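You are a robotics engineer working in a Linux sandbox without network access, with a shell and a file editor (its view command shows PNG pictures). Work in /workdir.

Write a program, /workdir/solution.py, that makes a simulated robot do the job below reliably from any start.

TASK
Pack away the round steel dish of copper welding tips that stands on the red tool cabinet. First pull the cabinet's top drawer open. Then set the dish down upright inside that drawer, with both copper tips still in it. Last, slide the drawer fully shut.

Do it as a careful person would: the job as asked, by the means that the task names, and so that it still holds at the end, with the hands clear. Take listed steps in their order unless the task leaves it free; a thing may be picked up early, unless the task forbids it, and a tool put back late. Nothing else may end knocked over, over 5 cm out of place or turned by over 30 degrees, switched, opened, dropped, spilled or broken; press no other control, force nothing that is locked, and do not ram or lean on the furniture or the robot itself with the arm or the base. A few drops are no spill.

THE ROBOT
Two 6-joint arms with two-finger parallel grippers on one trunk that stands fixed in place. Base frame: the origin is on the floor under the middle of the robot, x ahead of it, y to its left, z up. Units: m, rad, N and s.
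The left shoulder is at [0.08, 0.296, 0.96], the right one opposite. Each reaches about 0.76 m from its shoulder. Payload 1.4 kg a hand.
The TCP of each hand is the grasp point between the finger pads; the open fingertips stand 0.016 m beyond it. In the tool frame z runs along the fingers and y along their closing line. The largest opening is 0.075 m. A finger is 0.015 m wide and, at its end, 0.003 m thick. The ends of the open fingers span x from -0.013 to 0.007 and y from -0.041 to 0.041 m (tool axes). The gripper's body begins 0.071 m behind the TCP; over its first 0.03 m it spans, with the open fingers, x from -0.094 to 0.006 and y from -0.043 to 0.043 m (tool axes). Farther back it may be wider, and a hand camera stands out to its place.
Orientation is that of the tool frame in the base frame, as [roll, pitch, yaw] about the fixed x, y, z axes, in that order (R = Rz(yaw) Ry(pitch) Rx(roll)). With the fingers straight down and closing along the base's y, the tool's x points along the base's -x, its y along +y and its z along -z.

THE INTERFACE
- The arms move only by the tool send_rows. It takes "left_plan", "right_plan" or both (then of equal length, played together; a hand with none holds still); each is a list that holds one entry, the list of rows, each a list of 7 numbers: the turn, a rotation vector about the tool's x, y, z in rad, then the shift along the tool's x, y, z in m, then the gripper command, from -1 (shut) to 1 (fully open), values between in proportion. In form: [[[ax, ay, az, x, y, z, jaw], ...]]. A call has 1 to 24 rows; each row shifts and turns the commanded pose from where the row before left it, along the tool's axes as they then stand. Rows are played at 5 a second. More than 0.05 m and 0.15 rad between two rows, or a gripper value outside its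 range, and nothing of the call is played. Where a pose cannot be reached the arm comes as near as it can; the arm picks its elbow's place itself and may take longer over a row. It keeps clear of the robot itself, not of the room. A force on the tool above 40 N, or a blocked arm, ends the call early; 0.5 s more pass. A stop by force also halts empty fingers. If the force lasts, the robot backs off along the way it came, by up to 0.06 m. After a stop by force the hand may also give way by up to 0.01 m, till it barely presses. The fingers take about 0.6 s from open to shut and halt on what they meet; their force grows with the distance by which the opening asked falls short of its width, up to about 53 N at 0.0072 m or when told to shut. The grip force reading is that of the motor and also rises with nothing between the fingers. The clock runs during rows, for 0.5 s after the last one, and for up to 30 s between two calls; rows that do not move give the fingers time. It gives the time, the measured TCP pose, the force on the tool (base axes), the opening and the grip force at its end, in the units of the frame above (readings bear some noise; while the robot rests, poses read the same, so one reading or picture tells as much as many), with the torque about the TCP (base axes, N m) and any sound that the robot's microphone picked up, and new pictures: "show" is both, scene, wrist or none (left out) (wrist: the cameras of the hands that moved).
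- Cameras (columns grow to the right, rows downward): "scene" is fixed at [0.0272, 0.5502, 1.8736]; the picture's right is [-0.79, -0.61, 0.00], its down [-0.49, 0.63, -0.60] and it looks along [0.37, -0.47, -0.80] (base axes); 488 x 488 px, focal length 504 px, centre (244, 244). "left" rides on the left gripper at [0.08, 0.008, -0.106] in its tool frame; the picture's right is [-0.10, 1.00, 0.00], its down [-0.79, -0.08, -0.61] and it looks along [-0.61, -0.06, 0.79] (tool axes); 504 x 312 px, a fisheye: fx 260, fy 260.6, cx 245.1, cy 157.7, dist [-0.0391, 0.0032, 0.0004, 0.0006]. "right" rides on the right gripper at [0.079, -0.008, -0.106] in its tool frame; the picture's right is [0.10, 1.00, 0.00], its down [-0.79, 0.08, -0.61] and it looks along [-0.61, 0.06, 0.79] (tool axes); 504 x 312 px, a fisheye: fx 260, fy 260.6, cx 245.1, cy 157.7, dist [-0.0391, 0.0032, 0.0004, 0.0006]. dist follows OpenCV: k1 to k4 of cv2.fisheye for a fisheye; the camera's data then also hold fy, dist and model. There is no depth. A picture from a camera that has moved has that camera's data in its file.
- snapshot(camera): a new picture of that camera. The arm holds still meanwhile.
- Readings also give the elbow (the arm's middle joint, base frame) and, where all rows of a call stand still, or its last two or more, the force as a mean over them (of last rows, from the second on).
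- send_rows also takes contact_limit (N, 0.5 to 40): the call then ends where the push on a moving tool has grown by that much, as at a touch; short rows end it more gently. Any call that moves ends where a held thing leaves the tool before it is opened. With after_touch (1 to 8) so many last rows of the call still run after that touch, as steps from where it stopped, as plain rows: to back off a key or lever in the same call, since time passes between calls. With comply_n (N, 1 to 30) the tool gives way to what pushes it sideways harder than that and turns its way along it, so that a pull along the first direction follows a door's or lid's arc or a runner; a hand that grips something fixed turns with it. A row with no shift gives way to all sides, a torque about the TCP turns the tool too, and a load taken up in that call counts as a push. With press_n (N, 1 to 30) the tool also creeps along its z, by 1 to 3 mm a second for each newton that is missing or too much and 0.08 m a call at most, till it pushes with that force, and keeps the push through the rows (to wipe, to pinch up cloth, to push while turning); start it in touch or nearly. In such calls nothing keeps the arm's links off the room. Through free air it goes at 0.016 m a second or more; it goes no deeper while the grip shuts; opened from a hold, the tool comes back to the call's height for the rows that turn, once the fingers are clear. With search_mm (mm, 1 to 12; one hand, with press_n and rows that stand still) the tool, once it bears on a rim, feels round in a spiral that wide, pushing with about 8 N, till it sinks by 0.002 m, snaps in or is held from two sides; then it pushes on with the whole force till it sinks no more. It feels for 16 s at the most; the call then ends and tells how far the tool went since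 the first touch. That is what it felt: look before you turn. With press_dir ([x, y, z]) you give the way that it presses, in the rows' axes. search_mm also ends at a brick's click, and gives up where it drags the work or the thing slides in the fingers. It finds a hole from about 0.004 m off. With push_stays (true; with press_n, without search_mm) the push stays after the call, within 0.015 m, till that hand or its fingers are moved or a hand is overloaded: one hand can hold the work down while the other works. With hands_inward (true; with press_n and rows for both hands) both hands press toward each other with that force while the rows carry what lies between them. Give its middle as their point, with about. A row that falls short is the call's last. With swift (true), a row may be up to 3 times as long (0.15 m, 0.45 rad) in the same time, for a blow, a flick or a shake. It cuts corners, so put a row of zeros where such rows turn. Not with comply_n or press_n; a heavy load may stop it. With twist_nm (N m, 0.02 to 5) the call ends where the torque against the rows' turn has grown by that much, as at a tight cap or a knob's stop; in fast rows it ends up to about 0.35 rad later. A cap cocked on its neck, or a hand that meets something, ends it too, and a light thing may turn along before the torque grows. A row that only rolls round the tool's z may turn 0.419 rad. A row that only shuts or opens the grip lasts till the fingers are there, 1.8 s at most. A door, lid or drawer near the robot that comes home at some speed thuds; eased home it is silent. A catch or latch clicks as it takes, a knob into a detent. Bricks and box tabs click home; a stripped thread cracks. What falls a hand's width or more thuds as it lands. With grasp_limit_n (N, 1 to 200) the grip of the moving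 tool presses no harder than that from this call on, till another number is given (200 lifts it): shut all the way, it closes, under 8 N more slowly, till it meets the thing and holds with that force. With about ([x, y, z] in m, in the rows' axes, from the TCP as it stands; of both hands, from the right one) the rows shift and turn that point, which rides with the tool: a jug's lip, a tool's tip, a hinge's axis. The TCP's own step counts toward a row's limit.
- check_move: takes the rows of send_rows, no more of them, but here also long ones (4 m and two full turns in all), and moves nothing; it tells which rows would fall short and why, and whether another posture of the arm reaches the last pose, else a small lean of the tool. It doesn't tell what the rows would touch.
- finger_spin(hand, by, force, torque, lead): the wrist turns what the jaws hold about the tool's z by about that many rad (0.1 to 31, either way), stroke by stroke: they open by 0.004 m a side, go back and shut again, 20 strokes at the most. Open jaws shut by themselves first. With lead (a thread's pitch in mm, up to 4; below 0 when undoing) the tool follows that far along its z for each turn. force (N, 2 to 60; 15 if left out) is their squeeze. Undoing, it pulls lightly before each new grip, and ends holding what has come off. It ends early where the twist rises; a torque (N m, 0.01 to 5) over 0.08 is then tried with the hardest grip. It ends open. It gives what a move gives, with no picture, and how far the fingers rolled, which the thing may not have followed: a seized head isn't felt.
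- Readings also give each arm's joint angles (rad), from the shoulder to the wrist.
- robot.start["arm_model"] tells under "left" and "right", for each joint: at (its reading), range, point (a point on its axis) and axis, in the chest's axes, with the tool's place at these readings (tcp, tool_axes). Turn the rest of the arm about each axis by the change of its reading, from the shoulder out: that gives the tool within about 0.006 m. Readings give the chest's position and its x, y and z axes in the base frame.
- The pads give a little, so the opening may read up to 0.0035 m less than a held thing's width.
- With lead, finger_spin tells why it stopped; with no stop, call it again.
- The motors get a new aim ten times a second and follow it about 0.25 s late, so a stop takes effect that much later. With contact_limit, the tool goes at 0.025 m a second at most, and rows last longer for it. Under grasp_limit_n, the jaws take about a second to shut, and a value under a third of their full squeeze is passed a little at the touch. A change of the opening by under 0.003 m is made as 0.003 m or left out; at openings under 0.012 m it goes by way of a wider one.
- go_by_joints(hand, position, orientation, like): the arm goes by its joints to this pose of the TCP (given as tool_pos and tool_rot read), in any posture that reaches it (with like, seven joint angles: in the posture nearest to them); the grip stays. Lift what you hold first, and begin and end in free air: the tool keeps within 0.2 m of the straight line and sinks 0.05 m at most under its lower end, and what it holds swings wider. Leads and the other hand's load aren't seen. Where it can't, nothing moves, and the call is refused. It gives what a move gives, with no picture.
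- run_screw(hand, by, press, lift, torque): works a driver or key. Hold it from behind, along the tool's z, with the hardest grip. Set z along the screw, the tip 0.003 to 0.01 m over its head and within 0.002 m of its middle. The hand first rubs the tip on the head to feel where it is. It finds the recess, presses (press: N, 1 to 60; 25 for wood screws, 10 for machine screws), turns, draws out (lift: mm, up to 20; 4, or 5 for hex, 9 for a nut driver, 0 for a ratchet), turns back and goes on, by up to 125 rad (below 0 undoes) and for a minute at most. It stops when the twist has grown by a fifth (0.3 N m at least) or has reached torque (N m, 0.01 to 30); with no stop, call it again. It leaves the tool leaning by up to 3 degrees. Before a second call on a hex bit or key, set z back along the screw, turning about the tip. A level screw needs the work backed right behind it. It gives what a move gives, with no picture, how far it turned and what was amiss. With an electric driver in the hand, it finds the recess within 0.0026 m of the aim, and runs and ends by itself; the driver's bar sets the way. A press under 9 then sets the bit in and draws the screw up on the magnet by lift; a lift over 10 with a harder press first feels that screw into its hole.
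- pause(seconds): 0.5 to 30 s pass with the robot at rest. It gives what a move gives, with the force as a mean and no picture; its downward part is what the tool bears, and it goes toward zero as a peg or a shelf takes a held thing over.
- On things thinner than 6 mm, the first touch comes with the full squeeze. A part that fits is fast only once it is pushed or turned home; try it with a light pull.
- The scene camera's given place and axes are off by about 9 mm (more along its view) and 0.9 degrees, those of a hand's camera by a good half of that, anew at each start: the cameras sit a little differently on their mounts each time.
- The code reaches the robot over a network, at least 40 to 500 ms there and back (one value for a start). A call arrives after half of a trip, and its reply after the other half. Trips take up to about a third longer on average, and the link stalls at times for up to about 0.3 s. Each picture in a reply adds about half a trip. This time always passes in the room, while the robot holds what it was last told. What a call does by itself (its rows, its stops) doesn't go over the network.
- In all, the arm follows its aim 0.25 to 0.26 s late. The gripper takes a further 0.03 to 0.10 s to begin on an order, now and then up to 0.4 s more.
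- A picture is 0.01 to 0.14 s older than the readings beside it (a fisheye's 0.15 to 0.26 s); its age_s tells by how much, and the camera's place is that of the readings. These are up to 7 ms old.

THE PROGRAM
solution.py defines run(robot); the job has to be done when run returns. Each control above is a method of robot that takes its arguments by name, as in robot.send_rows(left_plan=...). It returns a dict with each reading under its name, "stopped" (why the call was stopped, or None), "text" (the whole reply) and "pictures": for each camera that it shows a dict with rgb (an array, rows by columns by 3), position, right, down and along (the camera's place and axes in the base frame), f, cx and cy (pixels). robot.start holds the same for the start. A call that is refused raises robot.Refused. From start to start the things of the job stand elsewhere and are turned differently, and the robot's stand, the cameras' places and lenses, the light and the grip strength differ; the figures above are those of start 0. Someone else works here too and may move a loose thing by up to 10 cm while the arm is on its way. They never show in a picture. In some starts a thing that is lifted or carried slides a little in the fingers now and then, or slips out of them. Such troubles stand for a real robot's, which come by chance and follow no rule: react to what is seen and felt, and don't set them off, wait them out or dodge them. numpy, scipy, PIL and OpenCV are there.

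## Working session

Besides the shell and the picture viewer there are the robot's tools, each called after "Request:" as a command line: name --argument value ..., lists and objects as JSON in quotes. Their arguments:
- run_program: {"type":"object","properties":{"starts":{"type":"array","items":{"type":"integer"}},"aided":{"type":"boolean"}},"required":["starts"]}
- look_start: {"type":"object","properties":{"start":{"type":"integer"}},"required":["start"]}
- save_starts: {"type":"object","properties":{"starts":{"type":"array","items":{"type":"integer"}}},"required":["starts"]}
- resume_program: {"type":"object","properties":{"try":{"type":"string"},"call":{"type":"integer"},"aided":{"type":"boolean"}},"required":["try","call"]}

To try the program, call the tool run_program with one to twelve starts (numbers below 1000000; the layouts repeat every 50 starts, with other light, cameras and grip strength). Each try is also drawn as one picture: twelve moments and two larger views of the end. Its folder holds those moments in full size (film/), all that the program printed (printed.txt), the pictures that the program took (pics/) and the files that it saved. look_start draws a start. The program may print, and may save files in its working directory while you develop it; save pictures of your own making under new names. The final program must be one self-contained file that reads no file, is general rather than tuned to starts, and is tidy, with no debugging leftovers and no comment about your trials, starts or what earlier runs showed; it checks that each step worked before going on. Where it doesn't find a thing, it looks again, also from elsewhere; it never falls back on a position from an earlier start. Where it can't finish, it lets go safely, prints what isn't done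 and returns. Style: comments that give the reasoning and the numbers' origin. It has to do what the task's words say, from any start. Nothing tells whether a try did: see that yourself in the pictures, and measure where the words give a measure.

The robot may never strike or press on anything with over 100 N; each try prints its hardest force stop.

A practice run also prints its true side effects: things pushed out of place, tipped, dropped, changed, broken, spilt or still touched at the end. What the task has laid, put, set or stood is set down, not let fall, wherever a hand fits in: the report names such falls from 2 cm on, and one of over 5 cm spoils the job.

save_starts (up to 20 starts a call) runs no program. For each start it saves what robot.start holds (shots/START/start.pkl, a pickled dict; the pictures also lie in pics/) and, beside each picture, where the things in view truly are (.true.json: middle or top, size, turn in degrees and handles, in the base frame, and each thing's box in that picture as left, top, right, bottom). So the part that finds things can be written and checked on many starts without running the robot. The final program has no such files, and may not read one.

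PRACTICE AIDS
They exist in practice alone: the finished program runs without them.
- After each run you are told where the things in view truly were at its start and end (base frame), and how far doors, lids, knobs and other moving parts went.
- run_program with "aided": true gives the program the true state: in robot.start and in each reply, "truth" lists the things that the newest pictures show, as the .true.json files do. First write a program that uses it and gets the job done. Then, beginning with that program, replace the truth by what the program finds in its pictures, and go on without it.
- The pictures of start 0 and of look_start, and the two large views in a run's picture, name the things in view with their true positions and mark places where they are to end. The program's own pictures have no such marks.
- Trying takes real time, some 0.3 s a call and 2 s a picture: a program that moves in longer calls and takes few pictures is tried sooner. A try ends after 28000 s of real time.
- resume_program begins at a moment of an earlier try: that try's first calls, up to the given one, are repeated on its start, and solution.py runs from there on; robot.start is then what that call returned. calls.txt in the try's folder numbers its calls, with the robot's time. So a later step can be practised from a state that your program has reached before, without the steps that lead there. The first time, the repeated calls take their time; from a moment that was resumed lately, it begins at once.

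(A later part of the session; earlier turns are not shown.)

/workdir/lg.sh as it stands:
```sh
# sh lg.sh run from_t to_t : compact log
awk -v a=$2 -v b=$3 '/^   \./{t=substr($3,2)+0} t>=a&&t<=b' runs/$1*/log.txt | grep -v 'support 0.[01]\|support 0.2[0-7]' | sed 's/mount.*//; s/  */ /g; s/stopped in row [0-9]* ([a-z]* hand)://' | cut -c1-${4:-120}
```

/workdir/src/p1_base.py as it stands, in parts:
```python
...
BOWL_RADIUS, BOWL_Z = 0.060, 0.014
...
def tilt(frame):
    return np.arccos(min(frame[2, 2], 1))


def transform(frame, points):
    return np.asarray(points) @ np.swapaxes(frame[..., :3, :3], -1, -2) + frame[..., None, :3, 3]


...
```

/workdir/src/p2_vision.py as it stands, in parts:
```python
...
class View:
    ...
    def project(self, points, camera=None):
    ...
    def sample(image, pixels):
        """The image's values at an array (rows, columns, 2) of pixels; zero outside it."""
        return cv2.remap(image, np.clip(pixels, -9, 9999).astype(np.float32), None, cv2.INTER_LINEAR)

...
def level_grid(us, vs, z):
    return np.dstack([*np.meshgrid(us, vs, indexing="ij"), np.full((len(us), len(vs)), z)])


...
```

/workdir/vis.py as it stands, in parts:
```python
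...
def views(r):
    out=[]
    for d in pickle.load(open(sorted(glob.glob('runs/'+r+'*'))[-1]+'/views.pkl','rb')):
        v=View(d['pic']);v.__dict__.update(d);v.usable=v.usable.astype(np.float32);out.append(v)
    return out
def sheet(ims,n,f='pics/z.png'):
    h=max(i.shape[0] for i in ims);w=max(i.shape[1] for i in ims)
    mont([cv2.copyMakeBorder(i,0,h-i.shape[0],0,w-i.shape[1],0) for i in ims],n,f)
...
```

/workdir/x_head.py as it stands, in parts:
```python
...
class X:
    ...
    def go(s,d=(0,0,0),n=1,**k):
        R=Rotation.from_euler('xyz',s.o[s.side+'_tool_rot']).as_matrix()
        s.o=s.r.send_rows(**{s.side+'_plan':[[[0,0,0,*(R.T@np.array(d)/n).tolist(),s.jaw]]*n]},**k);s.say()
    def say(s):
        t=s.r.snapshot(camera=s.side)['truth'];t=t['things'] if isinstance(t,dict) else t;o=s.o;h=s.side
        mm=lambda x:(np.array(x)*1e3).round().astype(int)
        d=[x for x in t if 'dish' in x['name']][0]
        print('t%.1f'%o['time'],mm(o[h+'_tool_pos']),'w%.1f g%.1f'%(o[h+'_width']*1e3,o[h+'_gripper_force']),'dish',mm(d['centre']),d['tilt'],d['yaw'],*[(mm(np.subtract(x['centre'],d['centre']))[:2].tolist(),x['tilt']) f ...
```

```bash
cd /workdir; python3 sm.py 42 2>&1 | cut -c1-420; sh lg.sh 042_start260 35 75 150
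```

```text
== 042_start285 113 calls
 so-0.001 
 PICK left az134 flare36 slant3.9 roll1 DRAG[-81 120] 
 PICK left az134 flare36 slant3.9 roll1 DRAG[-79 121] 
 PICK left az119 flare18 slant-3.9 roll1  
 PICK left az119 flare18 slant-3.9 roll1  held(z36.0 f18.9 s-5.6) held(z39.3 f18.5 s-7.6) held(z39.7 f18.3 s-7.3) held(z42.7 f18.6 s-5.5) so-0.000 Done
== 042_start260 57 calls
 so-0.006 
 PICK left az149 flare24 slant14.7 roll1  
 PICK left az149 flare24 slant14.7 roll1  held(z36.2 f19.9 s15.8) l t70[thud, held thing left the tool; the comman held() so-0.006 Done
== 042_start289 2 calls
 so-0.003 Not done: pull the top drawer open; set the dish down in it with both tips; slide the drawer shut (the robot's own beam lets the drawer out by 0.12 m only, too little for the dish).
== 042_start270 69 calls
 so0.005 
 PICK left az149 flare21 slant20.3 roll1  
 PICK left az149 flare21 slant20.3 roll1  held(z35.2 f19.5 s18.0) held(z33.5 f19.9 s17.5) held(z34.1 f19.6 s17.5) held(z34.7 f19.5 s17.2) so0.005 Done
== 042_start266 77 calls
 so0.012 
 PICK left az106 flare18 slant-8 roll-1  tips#7:1 
 PICK left az121 flare18 slant-2.1 roll-1  tips#8:1 held(z33.8 f19.4 s-1.9) LOCFAIL#11 held(z39.0 f19.9 s-1.3) LOCFAIL#12 held(z39.3 f19.7 s-2.0) LOCFAIL#13 held(z40.0 f19.7 s-2.0) LOCFAIL#14 so0.012 Done
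== 042_start287 71 calls
 so0.005 
 PICK left az149 flare24 slant20.6 roll1  
 PICK left az149 flare27 slant20.9 roll1  held(z35.2 f20.2 s18.1) held(z35.1 f20.4 s18.4) held(z35.6 f20.4 s18.8) held(z36.6 f20.3 s18.9) so0.005 Done
== 042_start290 78 calls
 so-0.004 
 PICK left az83 flare24 slant-26.6 roll-1  tips#7:0 
 PICK left az91 flare27 slant-20.9 roll-1  tips#8:1 held(z34.7 f19.5 s-20.2) held(z33.1 f19.6 s-20.1) held(z32.7 f20.1 s-21.1) LOCFAIL#13 held(z32.8 f20.1 s-20.9) so-0.004 Done
== 042_start286 115 calls
 so-0.005 
 PICK left az119 flare36 slant-2 roll1 DRAG[-14 137] 
 PICK left az119 flare42 slant-1.5 roll1 DRAG[-21 139] 
 PICK left az98 flare21 slant-14.3 roll-1  sup#15:0.27 tips#15:1 
 PICK left az98 flare21 slant-14.3 roll-1  tips#16:1 tips#17:1 held(z34.4 f22.0 s-13.4) LOCFAIL#19 held(z36.6 f21.8 s-10.2) LOCFAIL#20 held(z39.7 f21.0 s-10.5) LOCFAIL#21 held(z38.0 f21.5 s-11.3) LOCFAIL#22 so-0.006 Done
== 042_start268 75 calls
 so0.012 
 PICK left az98 flare18 slant-14 roll-1  tips#7:1 
 PICK left az98 flare18 slant-14 roll-1  tips#8:0 tips#9:1 held(z35.8 f20.7 s-14.3) held(z39.0 f19.3 s-12.5) LOCFAIL#12 held(z38.6 f19.3 s-12.9) LOCFAIL#13 held(z37.3 f20.5 s-14.6) LOCFAIL#14 so0.012 Done
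== 042_start288 79 calls
 so-0.005 
 PICK left az98 flare21 slant-8.4 roll-1  tips#7:1 
 PICK left az98 flare21 slant-14.3 roll-1  tips#8:0 tips#9:1 held(z33.9 f22.4 s-15.5) LOCFAIL#11 held(z37.4 f21.1 s-14.3) LOCFAIL#12 held(z34.4 f22.7 s-16.1) LOCFAIL#13 held(z34.9 f22.8 s-15.8) LOCFAIL#14 tips#14:1 LOCFAIL#15 so-0.006 Done
== 042_start252 118 calls
 so-0.004 
 PICK left az113 flare45 slant-4.7 roll-1 DRAG[-14  59] 
 PICK left az113 flare48 slant-5 roll-1 DRAG[-16  59] 
 PICK left az157 flare30 slant27.2 roll1  
 PICK left az157 flare30 slant27.2 roll1  held(z38.7 f22.5 s28.0) held(z39.0 f22.7 s28.3) held(z40.4 f22.4 s28.4) held(z39.8 f22.8 s28.4) so-0.005 Done
 . l t36 d [ 73 -195 5] at [ 37 139 1081] F [ 2 -4 2] w75.1 g0 sl 17 
 . l t37 d [0 0 0] at [ 39 139 1081] F [1 0 0] w75.1 g0 sl 17 
locate #7 left True 162 rot [-0.1 -2.9 -1.6] pos [-4 -3 -3] 
fit_dish #7 [110 80 961] tilt [-1.2 0.3] support 0.59
fit_dish #7 [110 80 961] tilt [-1.1 0.3] support 0.59
tips#7:2
plan_pick ('left', 'r68.5 z34.5 az149 flare24.0 twist-6.1 slant14.7 roll1', '')
 . l t41 d [ 5 4 -10] at [ 39 139 1068] F [-5 6 -5] w75.1 g0 sl 11 
 . l t42 d [0 0 0] at [ 39 139 1068] F [-4 5 -4] w75.1 g0 sl 11 
locate #8 left True 163 rot [-0.1 -3. -1.5] pos [-4 -6 -4] 
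fit_dish #8 [111 77 960] tilt [-1.3 0.5] support 0.59
fit_dish #8 [110 77 960] tilt [-1.1 0.5] support 0.59
tips#8:2
 . l t45 d [0 0 0] at [ 39 136 1069] F [-2 2 -2] w28.1 g0 sl 10 
 . l t47 d [ 6 -9 -43] at [ 47 125 1016] F [ 3 -5 2] w28.1 g0 sl 17 
 . l t48 d [-2 2 9] at [ 45 126 1022] F [ 2 -2 -1] w28.1 g0 sl 16 
 . l t48 d [0 0 0] at [ 45 126 1021] F [ 3 -5 1] w28.1 g0 sl 16 
locate #9 left True 163 rot [ 0.1 -3.2 -1.4] pos [ -3 -10 -5] 
fit_dish #9 [111 74 958] tilt [-1.4 0.2] support 0.55
fit_dish #9 [112 74 957] tilt [-1.4 0.2] support 0.55
tips#9:2
 . l t51 d [0 0 0] at [ 47 122 1020] F [ 3 -3 0] w28.1 g0 sl 16 
 . l t53 d [ 6 -13 -28] at [ 52 111 1009] F [0 1 1] w28.1 g0 sl 16 
 . l t54 d [ 0 -2 -17] at [ 53 109 993] F [ 1 -1 2] w28.1 g0 sl 16 
 . l t55 d [0 0 0] at [ 53 109 992] F [-1 3 0] w22.0 g0 sl 16 
 . l t56 d [0 0 0] at [ 53 109 990] F [-3 4 -1] w19.1 g0 sl 16 
 . l t58 d [0 0 0] at [ 53 108 990] F [0 0 2] w16.2 g0 sl 16 
 . l t58 d [0 0 0] at [ 53 109 989] F [-2 4 -1] w13.0 g0 sl 16 
 . l t59 d [0 0 0] at [ 53 109 989] F [-2 5 -2] w10.1 g0 sl 16 
 . l t61 d [0 0 0] at [ 52 109 989] F [ 0 1 -1] w11.3 g0 sl 16 [' the held thing left the tool; the commanded pose is now the measured one']
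 . l t62 d [0 0 0] at [ 51 109 988] F [-1 1 0] w6.4 g40 sl 16 
 . l t62 d [0 0 0] at [ 51 109 988] F [0 1 0] w6.4 g40 sl 16 
 . l t64 d [-4 5 56] at [ 42 124 1009] F [ 0 0 -6] w6.4 g40 sl 16 
 . l t65 d [-1 2 17] at [ 40 127 1029] F [ 7 -10 2] w6.4 g40 sl 16 
 . l t66 d [0 0 0] at [ 40 127 1029] F [ 4 -5 0] w6.4 g39 sl 16 
fit_dish #10 [ 104 92 1000] tilt [-5. 3.] support 0.47
fit_dish #10 [ 102 93 1002] tilt [-4.5 3.3] support 0.47
locate #10 left True 181 rot [ 0.4 -3. -1. ] pos [ -2 -10 -6] 
held r69.6 z36.2 az151 flare19.9 twist-7.5 slant15.8 roll1
 . l t70 d [-170 -27 0] at [ -98 97 1046] F [ 1 -4 2] w0.0 g39 sl 37 ['heard: thud', ' the held thing left the tool; the commanded pose is now the mea
held NOTHING
 . l t71 d [0 0 0] at [ -97 97 1046] F [ 1 -3 2] w28.1 g0 sl 37 
 . l t73 d [ 0 28 73] at [ -98 126 1120] F [-4 7 -7] w28.1 g0 sl 3 
 . l t74 d [0 0 0] at [ -98 125 1122] F [-3 5 -4] w74.8 g0 sl 1 
 . l t75 d [0 0 0] at [ -98 126 1122] F [-2 4 -4] w74.8 g0 sl 1 
locate #11 left True 215 rot [ 0.1 -3.3 -0.8] pos [ -7 -12 -1] 
fit_dish #11 [-28 89 856] tilt [-0.2 1.8] support 0.62
fit_dish #11 [-31 90 862] tilt [0.4 1.2] support 0.65
tips#11:2
```

View /workdir/runs/042_start260/film.png

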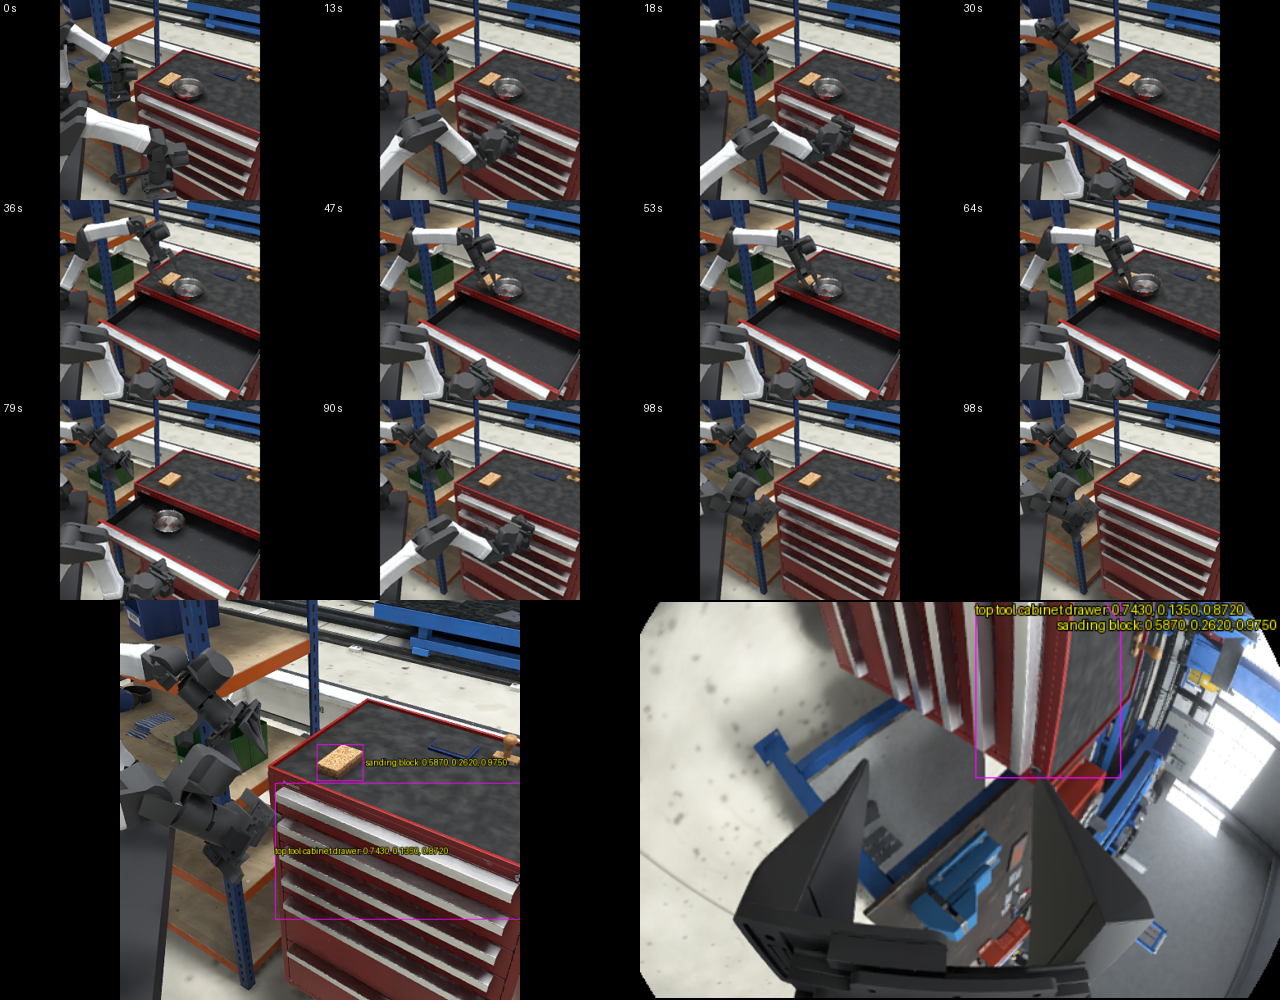

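```bash
cd /workdir && cat runs/042_start285/printed.txt | head; head -5 runs/042_start285/calls.txt | cut -c1-200; sh lg.sh 042_start285 35 150 130 | grep -v '^locate\|^tips'
```

```text
Done: the dish stands in the shut top drawer with both tips in it.
1 3.9 s send_rows
2 6.7 s send_rows
3 11.1 s send_rows
4 12.2 s send_rows
5 12.4 s snapshot
 . l t38 d [ 81 -253 6] at [ 112 35 1071] F [ 3 -4 2] w75.1 g0 sl 15 
 . l t39 d [0 0 0] at [ 112 35 1071] F [ 0 2 -1] w75.1 g0 sl 15 
fit_dish #7 [174 -51 963] tilt [-0.2 0.2] support 0.64
fit_dish #7 [173 -51 963] tilt [-0. 0.] support 0.65
plan_pick ('left', 'r68.5 z33.4 az134 flare36.0 twist-5.4 slant3.9 roll1', 'DRAG[-79 121]')
 . l t43 d [-7 -4 -1] at [ 103 24 1060] F [ 8 -8 4] w75.1 g0 sl 18 
 . l t44 d [0 0 0] at [ 103 24 1060] F [ 4 -5 2] w75.1 g0 sl 18 
fit_dish #8 [173 -49 963] tilt [-0. 0.1] support 0.61
fit_dish #8 [173 -48 964] tilt [ 0. -0.] support 0.62
 . l t47 d [0 0 0] at [ 103 25 1059] F [ 5 -5 3] w27.5 g0 sl 18 
 . l t49 d [ 10 -9 -34] at [ 112 15 1027] F [ 4 -6 1] w27.5 g0 sl 30 
 . l t50 d [0 0 0] at [ 112 15 1027] F [ 3 -4 2] w27.5 g0 sl 30 
fit_dish #9 [174 -49 959] tilt [0.1 0.7] support 0.57
fit_dish #9 [174 -49 959] tilt [0. 0.8] support 0.57
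 . l t53 d [0 0 0] at [ 112 15 1021] F [ 3 -4 1] w27.5 g0 sl 30 
 . l t55 d [ 13 -15 -28] at [123 3 999] F [-4 6 -2] w27.5 g0 sl 27 
 . l t56 d [ 3 -3 -7] at [129 -3 996] F [-2 2 1] w27.5 g0 sl 20 
 . l t57 d [-3 3 -3] at [126 0 981] F [-1 1 -2] w27.5 g0 sl 24 
 . l t58 d [ 0 1 11] at [127 1 992] F [ 8 -12 4] w27.5 g0 sl 22 
 . l t59 d [0 0 0] at [127 1 992] F [ 4 -7 3] w22.5 g0 sl 22 
 . l t60 d [0 0 0] at [126 0 992] F [ 4 -5 2] w19.4 g0 sl 22 
 . l t62 d [0 0 0] at [126 0 992] F [ 2 -3 0] w16.6 g0 sl 22 
 . l t63 d [0 0 0] at [126 0 992] F [ 2 -3 0] w16.6 g0 sl 22 
fit_dish #10 [174 -49 959] tilt [0.4 1. ] support 0.54
fit_dish #10 [173 -48 959] tilt [0.1 0.7] support 0.54
 . l t65 d [0 0 0] at [126 1 991] F [ 2 -3 0] w13.7 g0 sl 23 
 . l t66 d [0 0 0] at [126 1 991] F [ 2 -2 0] w13.7 g0 sl 23 
fit_dish #11 [176 -50 958] tilt [0. 1.3] support 0.53
fit_dish #11 [174 -48 960] tilt [0.2 0.8] support 0.52
 . l t68 d [0 0 0] at [126 1 992] F [ 8 -12 4] w10.6 g0 sl 23 
 . l t69 d [0 0 0] at [126 1 991] F [ 4 -6 3] w10.6 g0 sl 23 
fit_dish #12 [175 -49 959] tilt [0. 1.2] support 0.51
fit_dish #12 [175 -49 959] tilt [0. 1.3] support 0.51
 . l t72 d [0 0 0] at [124 4 989] F [-1 1 0] w7.6 g4 sl 23 [' the held thing left the tool; the commanded pose is now the measured
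 . l t73 d [0 0 0] at [124 4 989] F [-1 1 0] w7.6 g4 sl 22 
fit_dish #13 [175 -48 959] tilt [-0.8 3.6] support 0.51
fit_dish #13 [174 -47 960] tilt [-0.8 3.5] support 0.52
 . l t76 d [0 0 0] at [123 6 987] F [-1 0 -1] w4.7 g5 sl 23 [' the held thing left the tool; the commanded pose is now the measure
 . l t77 d [0 0 0] at [123 6 987] F [ 0 -1 1] w4.7 g5 sl 23 
fit_dish #14 [175 -49 964] tilt [-3.6 8.4] support 0.49
fit_dish #14 [174 -48 964] tilt [-3.6 8.8] support 0.51
 . l t80 d [-2 2 32] at [120 11 989] F [ 2 -3 -3] w5.0 g7 sl 24 
 . l t81 d [ 0 1 10] at [115 18 992] F [ 8 -12 0] w5.4 g9 sl 25 
 . l t82 d [0 0 8] at [ 114 20 1000] F [ 4 -6 -2] w5.4 g9 sl 26 
 . l t86 d [-70 106 0] at [ 43 128 993] F [ 3 -5 -1] w5.4 g10 sl 51 
 . l t87 d [ 0 0 -4] at [ 44 128 991] F [ 1 -3 -2] w5.4 g9 sl 52 
 . l t88 d [ 0 0 -4] at [ 44 127 989] F [ 3 -5 0] w5.4 g9 sl 52 
 . l t89 d [0 0 0] at [ 48 120 1003] F [ 0 -1 -1] w28.4 g1 sl 52 
 . l t91 d [-23 29 74] at [ 27 147 1080] F [-2 3 -5] w28.4 g0 sl 52 
 . l t92 d [0 0 0] at [ 27 147 1082] F [-1 0 -2] w75.1 g0 sl 52 
 . l t94 d [0 0 0] at [ 27 147 1082] F [-1 0 -2] w75.1 g0 sl 52 
fit_dish #15 [ 90 70 962] tilt [-0.6 -0. ] support 0.63
fit_dish #15 [ 83 72 965] tilt [ 4.7 -0.2] support 0.38
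fit_dish #15 [ 90 70 962] tilt [-0.6 -0. ] support 0.63
plan_pick ('left', 'r68.5 z35.0 az119 flare18.0 twist-6.4 slant-3.9 roll1', '')
 . l t99 d [ 23 1 -16] at [ 41 144 1077] F [-5 6 -6] w75.1 g0 sl 13 
 . l t100 d [0 0 0] at [ 41 144 1077] F [-5 4 -4] w75.1 g0 sl 13 
fit_dish #16 [ 91 69 963] tilt [-0.4 0.2] support 0.63
fit_dish #16 [ 85 71 965] tilt [ 5.1 -0.2] support 0.43
fit_dish #16 [ 90 69 963] tilt [-0.2 0.1] support 0.64
plan_pick ('left', 'r68.5 z35.0 az119 flare18.0 twist-6.4 slant-3.9 roll1', '')
 . l t105 d [ 2 0 -11] at [ 46 144 1074] F [ 0 -1 2] w75.1 g0 sl 14 
 . l t106 d [0 0 0] at [ 46 144 1074] F [-1 0 1] w75.1 g0 sl 13 
fit_dish #17 [ 91 70 962] tilt [-0.1 -0. ] support 0.63
fit_dish #17 [ 84 73 966] tilt [ 5.2 -0.6] support 0.40
fit_dish #17 [ 91 70 962] tilt [-0.1 -0. ] support 0.64
 . l t110 d [0 0 0] at [ 47 146 1070] F [-1 0 1] w27.7 g0 sl 14 
 . l t112 d [ 3 -8 -40] at [ 51 138 1023] F [ 4 -3 4] w27.7 g0 sl 31 
 . l t113 d [-1 0 8] at [ 50 139 1029] F [ 1 0 -2] w27.7 g0 sl 31 
 . l t114 d [0 0 0] at [ 50 139 1029] F [ 2 -1 -1] w27.7 g0 sl 31 
fit_dish #18 [ 90 69 962] tilt [-0.1 -0. ] support 0.60
fit_dish #18 [ 90 69 963] tilt [-0.1 -0.1] support 0.61
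 . l t116 d [0 0 0] at [ 50 139 1029] F [ 2 -2 0] w27.7 g0 sl 32 
 . l t118 d [ 7 -10 -32] at [ 58 129 1010] F [ 1 -2 2] w27.7 g0 sl 44 
 . l t119 d [ -1 0 -13] at [ 57 127 998] F [0 0 4] w27.7 g0 sl 45 
 . l t120 d [0 0 0] at [ 57 128 996] F [0 0 1] w22.7 g0 sl 45 
 . l t122 d [0 0 0] at [ 57 128 996] F [-2 2 0] w19.6 g0 sl 45 
 . l t123 d [0 0 0] at [ 57 128 996] F [-1 2 0] w16.7 g0 sl 45 
 . l t125 d [0 0 0] at [ 57 128 996] F [-2 3 -1] w13.7 g0 sl 45 
 . l t126 d [0 0 0] at [ 57 128 996] F [-2 3 -1] w9.5 g0 sl 45 
 . l t128 d [0 0 0] at [ 56 129 994] F [-1 1 0] w6.3 g0 sl 45 
 . l t129 d [0 0 0] at [ 56 128 994] F [ 4 -3 4] w5.4 g12 sl 45 
 . l t130 d [0 0 0] at [ 56 128 995] F [ 3 -3 3] w5.0 g55 sl 45 
 . l t132 d [-4 5 50] at [ 49 143 1019] F [-3 2 -8] w5.0 g56 sl 41 
 . l t133 d [-1 1 9] at [ 48 143 1028] F [ 1 -3 -1] w13.3 g1 sl 42 
 . l t134 d [0 0 0] at [ 47 143 1029] F [ 2 -2 -2] w5.0 g55 sl 41 
fit_dish #19 [ 81 81 995] tilt [0.1 1.6] support 0.51
fit_dish #19 [ 80 82 996] tilt [0.2 1.7] support 0.52
held r69.6 z36.0 az119 flare18.9 twist-6.8 slant-5.6 roll1
 . l t139 d [-147 -76 2] at [ -98 74 1034] F [-1 5 -6] w4.5 g55 sl 34 
 . l t140 d [0 0 0] at [ -98 74 1034] F [-1 3 -5] w4.5 g55 sl 34 
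fit_dish #20 [-89 2 995] tilt [-0.5 0.4] support 0.54
fit_dish #20 [-90 5 997] tilt [-0.3 -0.1] support 0.53
held r71.6 z39.3 az119 flare18.5 twist-5.7 slant-7.6 roll1
 . l t143 d [ -6 -4 -59] at [-99 67 973] F [ 0 -1 0] w4.5 g55 sl 56 
 . l t144 d [0 0 0] at [-99 67 973] F [ 1 -1 -1] w4.5 g56 sl 56 
fit_dish #21 [-87 -4 933] tilt [-0.4 -0.2] support 0.58
fit_dish #21 [-86 -5 932] tilt [-0.6 0.2] support 0.58
held r72.0 z39.7 az117 flare18.3 twist-5.9 slant-7.3 roll1
 . l t147 d [ 1 4 -62] at [-100 67 915] F [ 0 -1 0] w4.5 g55 sl 75 
 . l t148 d [0 0 0] at [-100 67 915] F [ 0 -1 -1] w4.5 g55 sl 75 
fit_dish #22 [-86 -6 872] tilt [-1.4 0. ] support 0.46
fit_dish #22 [-85 -6 873] tilt [-1.5 0.4] support 0.46
held r74.1 z42.7 az117 flare18.6 twist-7.7 slant-5.5 roll1
```

```bash
cd /workdir && python3 - <<'E'
from vis import *
Vs=views('042_start285');print([(v.n,v.fisheye is None) for v in Vs])
ims=[]
for v in Vs:
    if v.fisheye is None or not v.fits: continue
    d=max(v.fits,key=lambda f:f[1])[0]
    g=transform(d,level_grid(np.arange(-.075,.075,.0006),np.arange(-.075,.075,.0006),BOWL_Z+.004).reshape(-1,3)).reshape(250,250,3)
    im=(255*(v.sample(v.rgb,v.project(g))[:,:,::-1]/255)**.8).astype(np.uint8).copy();cv2.putText(im,'#%d w%.0f t%.0f'%(v.n,v.opening*1e3,np.degrees(tilt(d))),(3,14),0,.5,(0,255,255),1);ims.append(im)
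sheet(ims,5)
E
```

```text
[(0, False), (1, False), (2, True), (3, True), (4, False), (5, False), (6, True), (7, False), (8, False), (9, False), (10, False), (11, False), (12, False), (13, False), (14, False), (15, False), (16, False), (17, False), (18, False), (19, False), (20, False), (21, False), (22, False), (23, False), (24, True)]
```

View /workdir/pics/z.png

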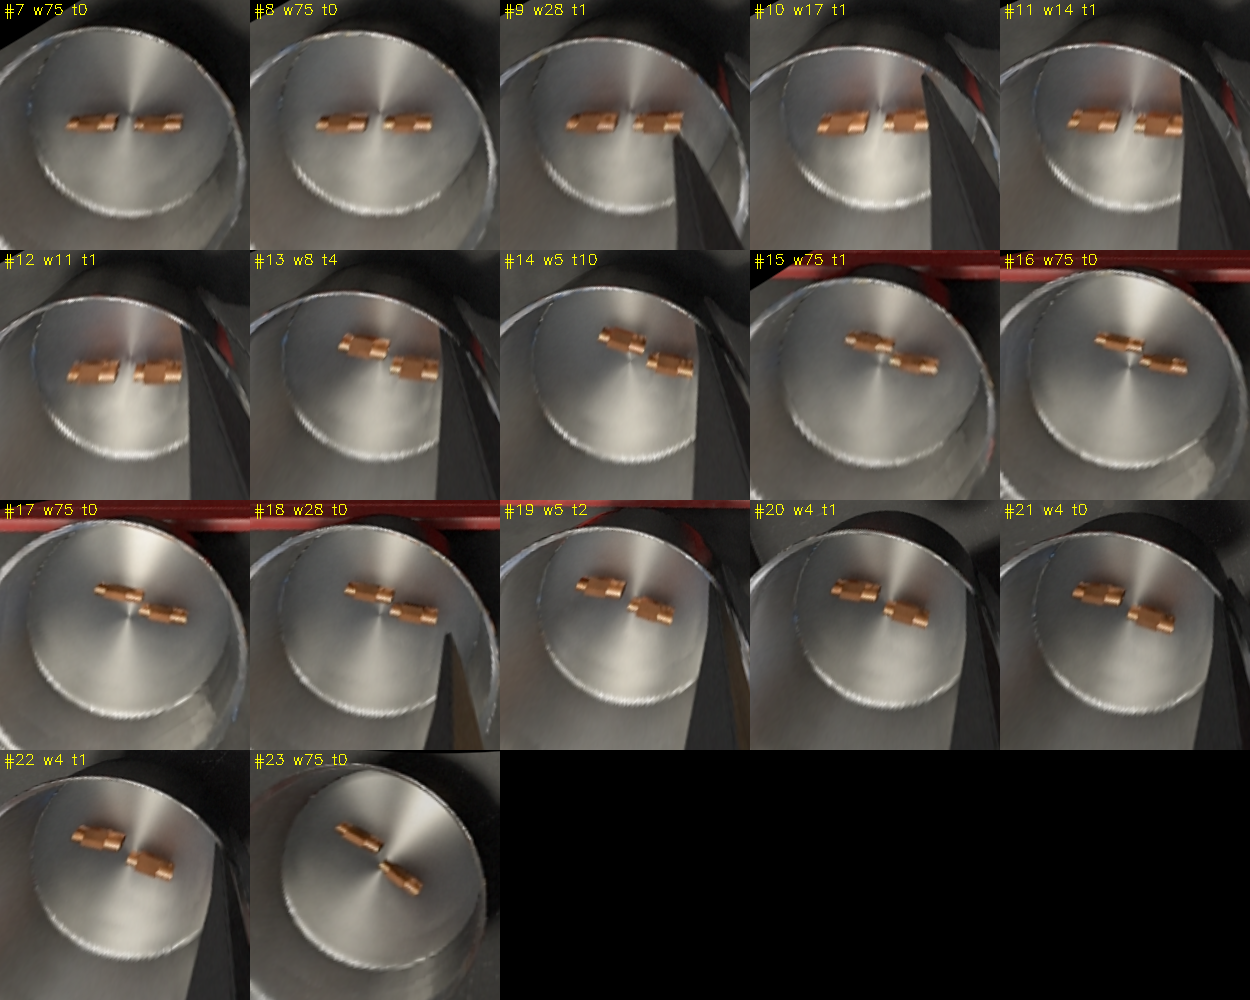

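```bash
cd /workdir && ls runs | awk -F_ '{a[$1]=a[$1]" "substr($2,6)} END{for(k in a) print k,a[k]}' | sort | cut -c1-80; for r in 035 036 037 038; do d=$(ls -d runs/${r}_* | head -1); echo == $d; awk '/def drag_dish/,/def take_dish/' $d/solution.py | head -30; done; cat x_head.py; grep -l 'grasp_limit_n=[1-7][^0-9]' runs/*/solution.py | head -20
```

```text
002  1
005  5
006  5
007  39
008  5
009  13
010  13
011  5
012  5
013  5
014  5
015  1 3 47 9
016  13 5
017  5
018  0 15 8 9
019  13
020  13
021  13
022  5
023  51 59 63
024  102 104 106 107 110 112 114 120
025  107
026  112
027  107 110 117 119 132 143
028  143
029  143
030  143
031  121 122 123 124 125 126 127 128 129 130 131 133
032  127
033  133
034  150 151 152 154 159 163 164 167 169 180 193 197
035  163
036  163
037  151
038  123 150 151 154 159 164
039  150 201 213 217
040  250 251 252 253 255 256 257 258 260 261 262 265
041  260
042  252 260 266 268 270 285 286 287 288 289 290
== runs/035_start163
== runs/036_start163
== runs/037_start151
== runs/038_start123
    def drag_dish(self, pinch):
        """Close the fingers only till they bear on the wall. Raised a little, the dish wedges
        between them by its own weight and comes along all but level, trailing on the mat."""
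        arm, height = pinch.arm, pinch.arm.tool[2, 3]
        for opening in CLOSING_STEPS:
            if arm.squeeze < 4 and opening > 0.02 * pinch.lean:     # some 2 cm of wall lie askew between them
                arm.set_opening(opening)
        target = shifted(arm.tool, pinch.drag + (height + 0.01 - arm.tool[2, 3]) * UP)
        arm.lift(target[2, 3])
        arm.settle(target, 0.008, step=0.008)
        self.touch_down(arm, height)

    def take_dish(self, pinch):
import numpy as np
from scipy.spatial.transform import Rotation
class X:
    def __init__(s,robot,side='left'): s.r=robot;s.o=robot.start;s.side=side;s.jaw=-1
    def go(s,d=(0,0,0),n=1,**k):
        R=Rotation.from_euler('xyz',s.o[s.side+'_tool_rot']).as_matrix()
        s.o=s.r.send_rows(**{s.side+'_plan':[[[0,0,0,*(R.T@np.array(d)/n).tolist(),s.jaw]]*n]},**k);s.say()
    def say(s):
        t=s.r.snapshot(camera=s.side)['truth'];t=t['things'] if isinstance(t,dict) else t;o=s.o;h=s.side
        mm=lambda x:(np.array(x)*1e3).round().astype(int)
        d=[x for x in t if 'dish' in x['name']][0]
        print('t%.1f'%o['time'],mm(o[h+'_tool_pos']),'w%.1f g%.1f'%(o[h+'_width']*1e3,o[h+'_gripper_force']),'dish',mm(d['centre']),d['tilt'],d['yaw'],*[(mm(np.subtract(x['centre'],d['centre']))[:2].tolist(),x['tilt']) for x in t if 'tip' in x['name']],(o['stopped'] or '')[28:60])
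runs/019_start13/solution.py
runs/020_start13/solution.py
```

```bash
cd /workdir && for r in 019 020 021 022 035 036 037; do d=$(ls -d runs/${r}_* | head -1); echo == $d; wc -l < $d/solution.py; awk '/^def run\(/{p=1} p' $d/solution.py | tail -22 | cut -c1-200; cut -c1-170 $d/printed.txt | head -24; done
```

```text
== runs/019_start13
17
def run(robot):
    x=X(robot);x.say()
    x.go(grasp_limit_n=2);x.go(n=5)
    x.go(grasp_limit_n=4);x.go(n=5)
    for i in range(5): x.go([-.0194,.005,.001],4)
t40.3 [ 727  109 1011] w28.2 g0.0 dish [796 117 981] 0 -45.0 ([-14, 14], 0) ([14, -14], 0) 
t41.9 [ 726  108 1010] w19.0 g3.2 dish [798 120 983] 2 -41.0 ([-15, 13], 2) ([15, -13], 2) 
t43.6 [ 726  108 1010] w19.0 g3.5 dish [798 120 983] 2 -41.0 ([-15, 13], 2) ([15, -13], 2) 
t44.6 [ 726  108 1010] w19.0 g3.5 dish [798 120 983] 2 -41.0 ([-15, 13], 2) ([15, -13], 2) 
t46.3 [ 726  108 1010] w19.0 g4.3 dish [798 120 983] 2 -41.0 ([-15, 13], 2) ([15, -12], 2) 
t48.6 [708 112 996] w3.7 g56.4 dish [778 127 999] 30 -41.0 ([-44, -19], 29) ([-43, 6], 30) : the held thing left the tool; 
t50.1 [694 116 997] w4.4 g7.1 dish [765 131 999] 30 -40.0 ([-45, -20], 28) ([-44, 5], 29) 
t51.7 [674 120 997] w4.4 g7.5 dish [746 136 999] 29 -40.0 ([-46, -20], 27) ([-44, 5], 29) 
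t53.3 [656 124 997] w4.4 g8.0 dish [728 140 999] 29 -40.0 ([-46, -19], 27) ([-45, 6], 29) 
t54.8 [635 130 997] w4.4 g7.6 dish [706 146 998] 28 -40.0 ([-45, -20], 27) ([-44, 5], 28) 
== runs/020_start13
19
def run(robot):
    x=X(robot)
    x.go(grasp_limit_n=2)
    x.jaw=2*(x.o['left_width']-.001)/.075-1
    x.go(grasp_limit_n=200)
    for i in range(4): x.go([-.018,-.008,0],4)
    x.jaw=2*.028/.075-1;x.go()
t41.7 [ 726  108 1010] w19.0 g3.3 dish [798 120 983] 3 -42.0 ([-15, 13], 3) ([15, -13], 3) 
t42.9 [ 727  107 1009] w18.7 g3.7 dish [799 122 982] 2 -39.0 ([-16, 13], 2) ([15, -12], 2) 
t44.9 [ 719  104 1016] w18.0 g0.0 dish [797 124 981] 0 -36.0 ([-16, 12], 0) ([15, -12], 0) : the held thing left the tool; 
t46.4 [ 707  102 1021] w18.0 g0.5 dish [795 123 981] 0 -37.0 ([-16, 12], 0) ([15, -11], 0) 
t48.1 [ 685   86 1007] w18.0 g0.0 dish [795 123 981] 0 -37.0 ([-16, 12], 0) ([14, -11], 0) 
t49.6 [ 665   79 1006] w18.0 g0.0 dish [795 123 981] 0 -37.0 ([-16, 12], 0) ([14, -11], 0) 
t50.8 [ 665   80 1006] w27.9 g0.2 dish [795 123 981] 0 -37.0 ([-16, 12], 0) ([14, -11], 0) 
== runs/021_start13
15
def run(robot):
    x=X(robot)
    for n in (3,5,6,7,7.9,7.9,12,20,200): x.go(grasp_limit_n=n)
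t41.7 [ 726  108 1010] w19.0 g3.3 dish [798 120 983] 3 -42.0 ([-15, 13], 3) ([15, -13], 3) 
t42.7 [ 726  108 1010] w19.0 g3.8 dish [798 120 983] 2 -42.0 ([-15, 13], 2) ([15, -13], 2) 
t44.1 [ 725  107 1006] w15.3 g4.3 dish [797 123 987] 8 -38.0 ([-15, 13], 8) ([16, -12], 8) 
t45.1 [ 725  107 1006] w15.3 g4.6 dish [797 123 987] 8 -38.0 ([-15, 13], 8) ([16, -12], 8) 
t46.6 [721 109 996] w4.8 g42.5 dish [789 123 999] 29 -42.0 ([-45, -21], 30) ([-40, 8], 29) 
t47.5 [722 108 997] w5.4 g10.1 dish [791 123 998] 27 -41.0 ([-45, -21], 27) ([-42, 8], 27) 
t48.5 [722 108 997] w5.4 g9.6 dish [791 123 998] 27 -41.0 ([-45, -21], 27) ([-42, 8], 27) 
t50.0 [722 108 997] w5.4 g21.1 dish [790 123 998] 28 -41.0 ([-44, -21], 28) ([-41, 8], 28) 
t50.9 [722 108 996] w4.8 g57.2 dish [790 123 999] 29 -42.0 ([-45, -21], 32) ([-41, 8], 29) 
== runs/022_start5
15
def run(robot):
    x=X(robot)
    for w in (19,15.8,12.6,9.5,6.4,3.2,0): x.jaw=2*w/75-1;x.go()
t44.6 [574 227 988] w18.4 g0.0 dish [636 241 981] 0 -45.0 ([-14, 14], 0) ([14, -14], 0) 
t45.6 [574 227 988] w15.6 g0.0 dish [636 241 981] 0 -45.0 ([-14, 14], 0) ([14, -14], 0) 
t47.1 [574 227 988] w12.5 g0.1 dish [636 241 981] 0 -45.0 ([-14, 14], 0) ([14, -14], 0) 
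t48.2 [576 227 989] w8.9 g0.0 dish [636 242 981] 0 -44.0 ([-15, 14], 0) ([14, -14], 0) 
t49.8 [576 226 989] w6.8 g4.7 dish [636 246 982] 1 -40.0 ([-15, 13], 1) ([16, -13], 1) 
t51.5 [576 226 990] w6.1 g26.5 dish [637 247 982] 2 -39.0 ([-16, 12], 2) ([17, -9], 2) 
t52.8 [576 226 990] w5.9 g51.3 dish [637 247 982] 2 -39.0 ([-16, 13], 2) ([17, -9], 2) 
== runs/035_start163
18
def run(robot):
    left=robot.start['left_width']<.04
    x=X(robot,'left' if left else 'right');x.say()
    for w in (.0225,.0194,.0163):
        x.jaw=2*w/.075-1;x.go()
    for i in range(6 if left else 4): x.go(np.array([-.93,-.37,0] if left else [-1,0,0])*.018,3)
t54.2 [ 728   90 1010] w28.3 g0.1 dish [796 117 981] 0 -45.0 ([-14, 15], 0) ([14, -14], 0) 
t56.0 [ 729   90 1012] w22.1 g0.1 dish [796 117 981] 0 -45.0 ([-14, 15], 0) ([14, -14], 0) 
t57.6 [ 730   89 1014] w19.3 g0.0 dish [797 119 981] 0 -43.0 ([-15, 13], 0) ([14, -14], 0) 
t59.2 [ 730   89 1014] w16.5 g1.0 dish [798 120 981] 0 -40.0 ([-15, 13], 0) ([14, -14], 0) 
t61.4 [ 720   87 1018] w16.5 g1.6 dish [797 121 981] 0 -40.0 ([-15, 12], 0) ([14, -14], 0) 
t63.4 [ 705   84 1014] w16.5 g1.3 dish [792 115 990] 13 -46.0 ([-14, 14], 13) ([12, -16], 13) 
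t65.5 [ 682   72 1000] w16.2 g0.1 dish [797 116 981] 0 -46.0 ([-17, 13], 0) ([4, -17], 0) 
t67.5 [664  66 999] w16.2 g0.0 dish [797 116 981] 0 -46.0 ([-17, 13], 0) ([4, -17], 0) 
t69.5 [ 649   60 1001] w16.2 g0.0 dish [797 116 981] 0 -46.0 ([-17, 13], 0) ([4, -17], 0) 
t71.6 [ 641   62 1005] w16.2 g0.0 dish [797 116 981] 0 -46.0 ([-17, 13], 0) ([4, -17], 0) 
== runs/036_start163
20
def run(robot):
    left=robot.start['left_width']<.04
    x=X(robot,'left' if left else 'right')
    for w in (.0225,.0194,.0163,.0132,.0101)[:5 if left else 4]:
        x.jaw=2*w/.075-1;x.go()
    d=np.array([-.93,-.37,0] if left else [-1,0,0])
    for i in range(4): x.go(d*.002+[0,0,.012],2)
    for i in range(3): x.go(d*.025,3)
t55.5 [ 729   90 1012] w22.4 g0.4 dish [796 117 981] 0 -45.0 ([-14, 15], 0) ([14, -14], 0) 
t57.1 [ 730   90 1013] w19.3 g0.5 dish [797 119 981] 0 -43.0 ([-15, 13], 0) ([14, -14], 0) 
t63.5 [ 730   89 1014] w16.5 g1.5 dish [797 120 981] 0 -41.0 ([-15, 13], 0) ([15, -14], 0) 
t65.3 [ 729   89 1012] w11.5 g5.0 dish [797 124 986] 7 -37.0 ([-15, 12], 7) ([16, -14], 7) 
t67.5 [ 729   90 1012] w10.4 g6.6 dish [797 124 988] 10 -38.0 ([-16, 12], 10) ([15, -14], 10) : the held thing left the tool; 
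t69.3 [ 724   91 1015] w11.2 g8.7 dish [792 124 984] 4 -39.0 ([-17, 13], 4) ([13, -14], 4) 
t71.2 [ 719   92 1017] w11.2 g9.5 dish [785 125 982] 2 -39.0 ([-17, 13], 2) ([14, -14], 2) 
t73.1 [ 719   91 1032] w11.2 g8.9 dish [776 127 983] 1 -39.0 ([-17, 12], 1) ([13, -15], 1) 
t75.2 [ 715   92 1022] w10.6 g7.0 dish [773 127 982] 1 -39.0 ([-17, 12], 1) ([13, -15], 1) : the force on the tool passed i
t77.2 [686  90 978] w10.9 g7.3 dish [767 122 982] 1 -39.0 ([-17, 13], 1) ([13, -14], 1) 
t80.0 [ 672   73 1026] w9.5 g0.0 dish [756 116 981] 0 -42.0 ([-16, 13], 0) ([12, -16], 0) : the held thing left the tool; 
t82.0 [ 651   65 1020] w9.5 g0.0 dish [756 116 981] 0 -42.0 ([-16, 13], 0) ([12, -16], 0) 
== runs/037_start151
20
def run(robot):
    left=robot.start['left_width']<.04
    x=X(robot,'left' if left else 'right')
    for w in (.0225,.0194,.0163,.0132,.0101)[:5 if left else 4]:
        x.jaw=2*w/.075-1;x.go()
    d=np.array([-.93,-.37,0] if left else [-1,0,0])
    for i in range(4): x.go(d*.002+[0,0,.012],2)
    for i in range(3): x.go(d*.025,3)
t129.9 [ 746 -194  992] w22.1 g0.0 dish [ 815 -180  981] 0 -90.0 ([0, -20], 0) ([0, 20], 0) 
t131.2 [ 746 -194  992] w19.7 g2.4 dish [ 815 -180  981] 0 -90.0 ([0, -20], 0) ([0, 20], 0) 
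t132.1 [ 744 -194  989] w17.0 g7.1 dish [ 814 -180  985] 6 -90.0 ([0, -20], 6) ([0, 20], 6) 
t133.4 [ 741 -194  985] w12.5 g2.2 dish [ 811 -180  991] 15 -90.0 ([-3, -21], 15) ([-2, 19], 15) ): the held thing left the tool;
t134.5 [ 735 -195  987] w13.0 g5.7 dish [ 805 -181  989] 12 -90.0 ([-3, -21], 12) ([-2, 19], 12) 
t135.5 [ 729 -196  989] w13.2 g6.9 dish [ 799 -182  987] 9 -90.0 ([-2, -21], 9) ([-1, 19], 9) 
t136.5 [ 724 -196  991] w13.4 g7.8 dish [ 794 -183  986] 7 -90.0 ([-3, -21], 7) ([-2, 20], 7) 
t137.6 [ 720 -197  997] w13.4 g7.0 dish [ 791 -182  983] 3 -89.0 ([-3, -21], 3) ([-3, 19], 3) 
t138.6 [ 715 -196  996] w13.2 g6.5 dish [ 787 -182  982] 2 -88.0 ([-3, -21], 2) ([-4, 19], 2) ): the held thing left the tool;
t139.8 [ 698 -197  995] w12.5 g3.5 dish [ 771 -184  984] 4 -88.0 ([-3, -21], 4) ([-3, 19], 4) 
t141.1 [ 673 -195  996] w13.2 g6.6 dish [ 746 -183  983] 2 -89.0 ([-3, -20], 2) ([-3, 19], 2) 
```

```bash
cd /workdir && cp solution.py sol_keep.py && awk '$2>=56 && $2<=60 || $2>=118 && $2<=121' runs/042_start285/calls.txt; for s in 287 286 252 290; do echo $s; grep -n 'w2[12]\.[0-9] g' runs/042_start$s/log.txt | awk '{print $4,$0}' | grep 'g[0-3] ' | cut -c1-5 | tr '\n' ' '; done
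cat x_head.py > solution.py; cat >> solution.py <<'E'
def run(robot):
    x=X(robot);x.say()
    for rep in range(3):
        x.jaw=-1;x.go(grasp_limit_n=[1,2,3][rep])
        x.jaw=2*(x.o['left_width']-.0005)/.075-1;x.go(grasp_limit_n=200)
        x.jaw=2*.028/.075-1;x.go()
    for rep in range(2):
        for w in (.0132,.01017,.00708,.004,.0102,.028):
            x.jaw=2*w/.075-1;x.go()
E
```

```text
30 56.8 s send_rows
31 58.2 s send_rows
32 59.3 s send_rows
72 118.2 s send_rows
73 119.4 s send_rows
74 120.4 s send_rows
287
t57 5 286
t57 5 t126  252
t56 5 t109  290
t69 5 
```

Request:
resume_program --try "042_start285" --call 31 --aided true

```text
start 285: the program ran to its end; ended at 97 s after 43 calls; force stops 0; side effects: cabinet drawer6 is still touched; picture: runs/043_start285/film.png
truly, at the start (base frame, m): top tool cabinet drawer middle [0.673, 0.206, 0.872], slid to 0.0 (shut 0.0, open 0.375); steel parts dish middle [0.716, 0.179, 0.981], turned -45.0 degrees; sanding block middle [0.516, 0.332, 0.975], turned 45.0 degrees; new contact tip middle [0.702, 0.193, 0.977], turned -45.0 degrees; new contact tip middle [0.73, 0.165, 0.977], turned -45.0 degrees; second tool cabinet drawer middle [0.673, 0.206, 0.779], slid to 0.0 (shut 0.0, open 0.375); third tool cabinet drawer middle [0.673, 0.206, 0.685], slid to 0.0 (shut 0.0, open 0.375); vice handle middle [0.698, -0.603, 0.928], turned to 0.0 degrees (shut 0.0, open 8640.0)
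truly, at the end (base frame, m): top tool cabinet drawer middle [0.487, 0.02, 0.872], slid to 0.2623 (shut 0.0, open 0.375); steel parts dish middle [0.718, 0.183, 0.981], turned -45.0 degrees; top tool cabinet drawer inside top [0.551, 0.084, 0.852], turned -45.0 degrees; new contact tip middle [0.666, 0.172, 0.977], turned -59.0 degrees; new contact tip middle [0.672, 0.199, 0.977], turned -57.0 degrees; sanding block middle [0.516, 0.332, 0.975], turned 45.0 degrees; third tool cabinet drawer middle [0.673, 0.206, 0.685], slid to 0.0 (shut 0.0, open 0.375); ink pad middle [0.95, 0.313, 0.966], turned -45.0 degrees; fourth tool cabinet drawer middle [0.673, 0.206, 0.592], slid to 0.0 (shut 0.0, open 0.375); rubber stamp middle [1.056, 0.235, 0.999], turned -45.0 degrees
truly, parts that move: top tool cabinet drawer slides from 0 (shut) to 375 (open) mm: 0 at the start, 0 to 262.3 on the way, 262.3 at the end; second tool cabinet drawer slides from 0 (shut) to 375 (open) mm: 0 at the start, 0 to 0 on the way, 0 at the end; third tool cabinet drawer slides from 0 (shut) to 375 (open) mm: 0 at the start, 0 to 0 on the way, 0 at the end; vice handle turns from 0 (shut) to 8640 (open) degrees: 0 at the start, 0 to 0 on the way, 0 at the end; fourth tool cabinet drawer slides from 0 (shut) to 375 (open) mm: 0 at the start, 0 to 0 on the way, 0 at the end
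t58.2 [648 179 998] w27.5 g0.0 dish [716 179 981] 0 -45.0 ([-14, 14], 0) ([14, -14], 0) 
t60.7 [646 178 996] w8.1 g4.9 dish [717 180 983] 3 -44.0 ([-15, 14], 3) ([14, -13], 3) 
t62.1 [646 178 996] w8.1 g4.9 dish [717 180 983] 3 -44.0 ([-15, 14], 3) ([14, -13], 3) 
t63.7 [646 178 998] w28.1 g0.0 dish [718 180 981] 0 -44.0 ([-15, 13], 0) ([13, -14], 0) 
t66.2 [ 647  178 1000] w8.8 g3.8 dish [719 180 981] 0 -44.0 ([-15, 13], 0) ([13, -14], 0) 
t67.6 [ 647  178 1000] w8.8 g2.6 dish [719 180 981] 0 -44.0 ([-15, 13], 0) ([13, -14], 0) 
t69.2 [ 648  178 1000] w27.7 g0.0 dish [719 180 981] 0 -44.0 ([-15, 13], 0) ([13, -14], 0) 
t71.9 [640 181 996] w2.5 g54.9 dish [714 179 990] 14 -47.0 ([-15, 14], 14) ([6, -14], 14) 
t73.3 [640 180 997] w2.9 g8.1 dish [714 179 990] 13 -46.0 ([-15, 14], 13) ([6, -14], 13) 
t74.8 [ 647  180 1001] w27.9 g0.1 dish [720 179 981] 0 -46.0 ([-18, 14], 0) ([2, -14], 0) 
t76.4 [ 647  178 1002] w13.0 g0.0 dish [720 179 981] 0 -46.0 ([-18, 14], 0) ([2, -14], 0) 
t78.3 [ 646  178 1002] w9.7 g0.0 dish [720 179 981] 0 -46.0 ([-18, 14], 0) ([2, -14], 0) 
t80.1 [ 647  178 1000] w7.7 g5.7 dish [720 179 982] 1 -46.0 ([-19, 14], 1) ([1, -14], 1) 
t82.9 [642 180 996] w5.2 g2.6 dish [715 181 986] 7 -46.0 ([-25, 14], 7) ([-22, -13], 7) : the held thing left the tool; 
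t85.2 [644 180 998] w10.6 g0.5 dish [717 182 981] 0 -45.0 ([-46, -11], 0) ([-31, 15], 0) 
t86.7 [638 180 994] w27.5 g0.1 dish [717 182 981] 0 -45.0 ([-46, -11], 0) ([-31, 15], 0) 
t88.1 [643 179 996] w13.7 g0.2 dish [717 182 981] 0 -45.0 ([-46, -11], 0) ([-31, 15], 0) 
t90.0 [644 179 997] w10.6 g0.5 dish [716 182 981] 0 -45.0 ([-45, -11], 0) ([-30, 15], 0) 
t91.8 [643 180 997] w6.7 g3.4 dish [715 182 983] 3 -45.0 ([-47, -10], 3) ([-44, 17], 3) 
t93.7 [642 181 993] w4.1 g4.1 dish [714 183 988] 9 -45.0 ([-51, -11], 9) ([-44, 16], 9) : the held thing left the tool; 
t95.2 [646 180 997] w10.3 g0.2 dish [718 183 981] 0 -45.0 ([-52, -11], 0) ([-46, 16], 0) 
t96.8 [645 180 995] w28.3 g0.1 dish [718 183 981] 0 -45.0 ([-52, -11], 0) ([-46, 16], 0)
```

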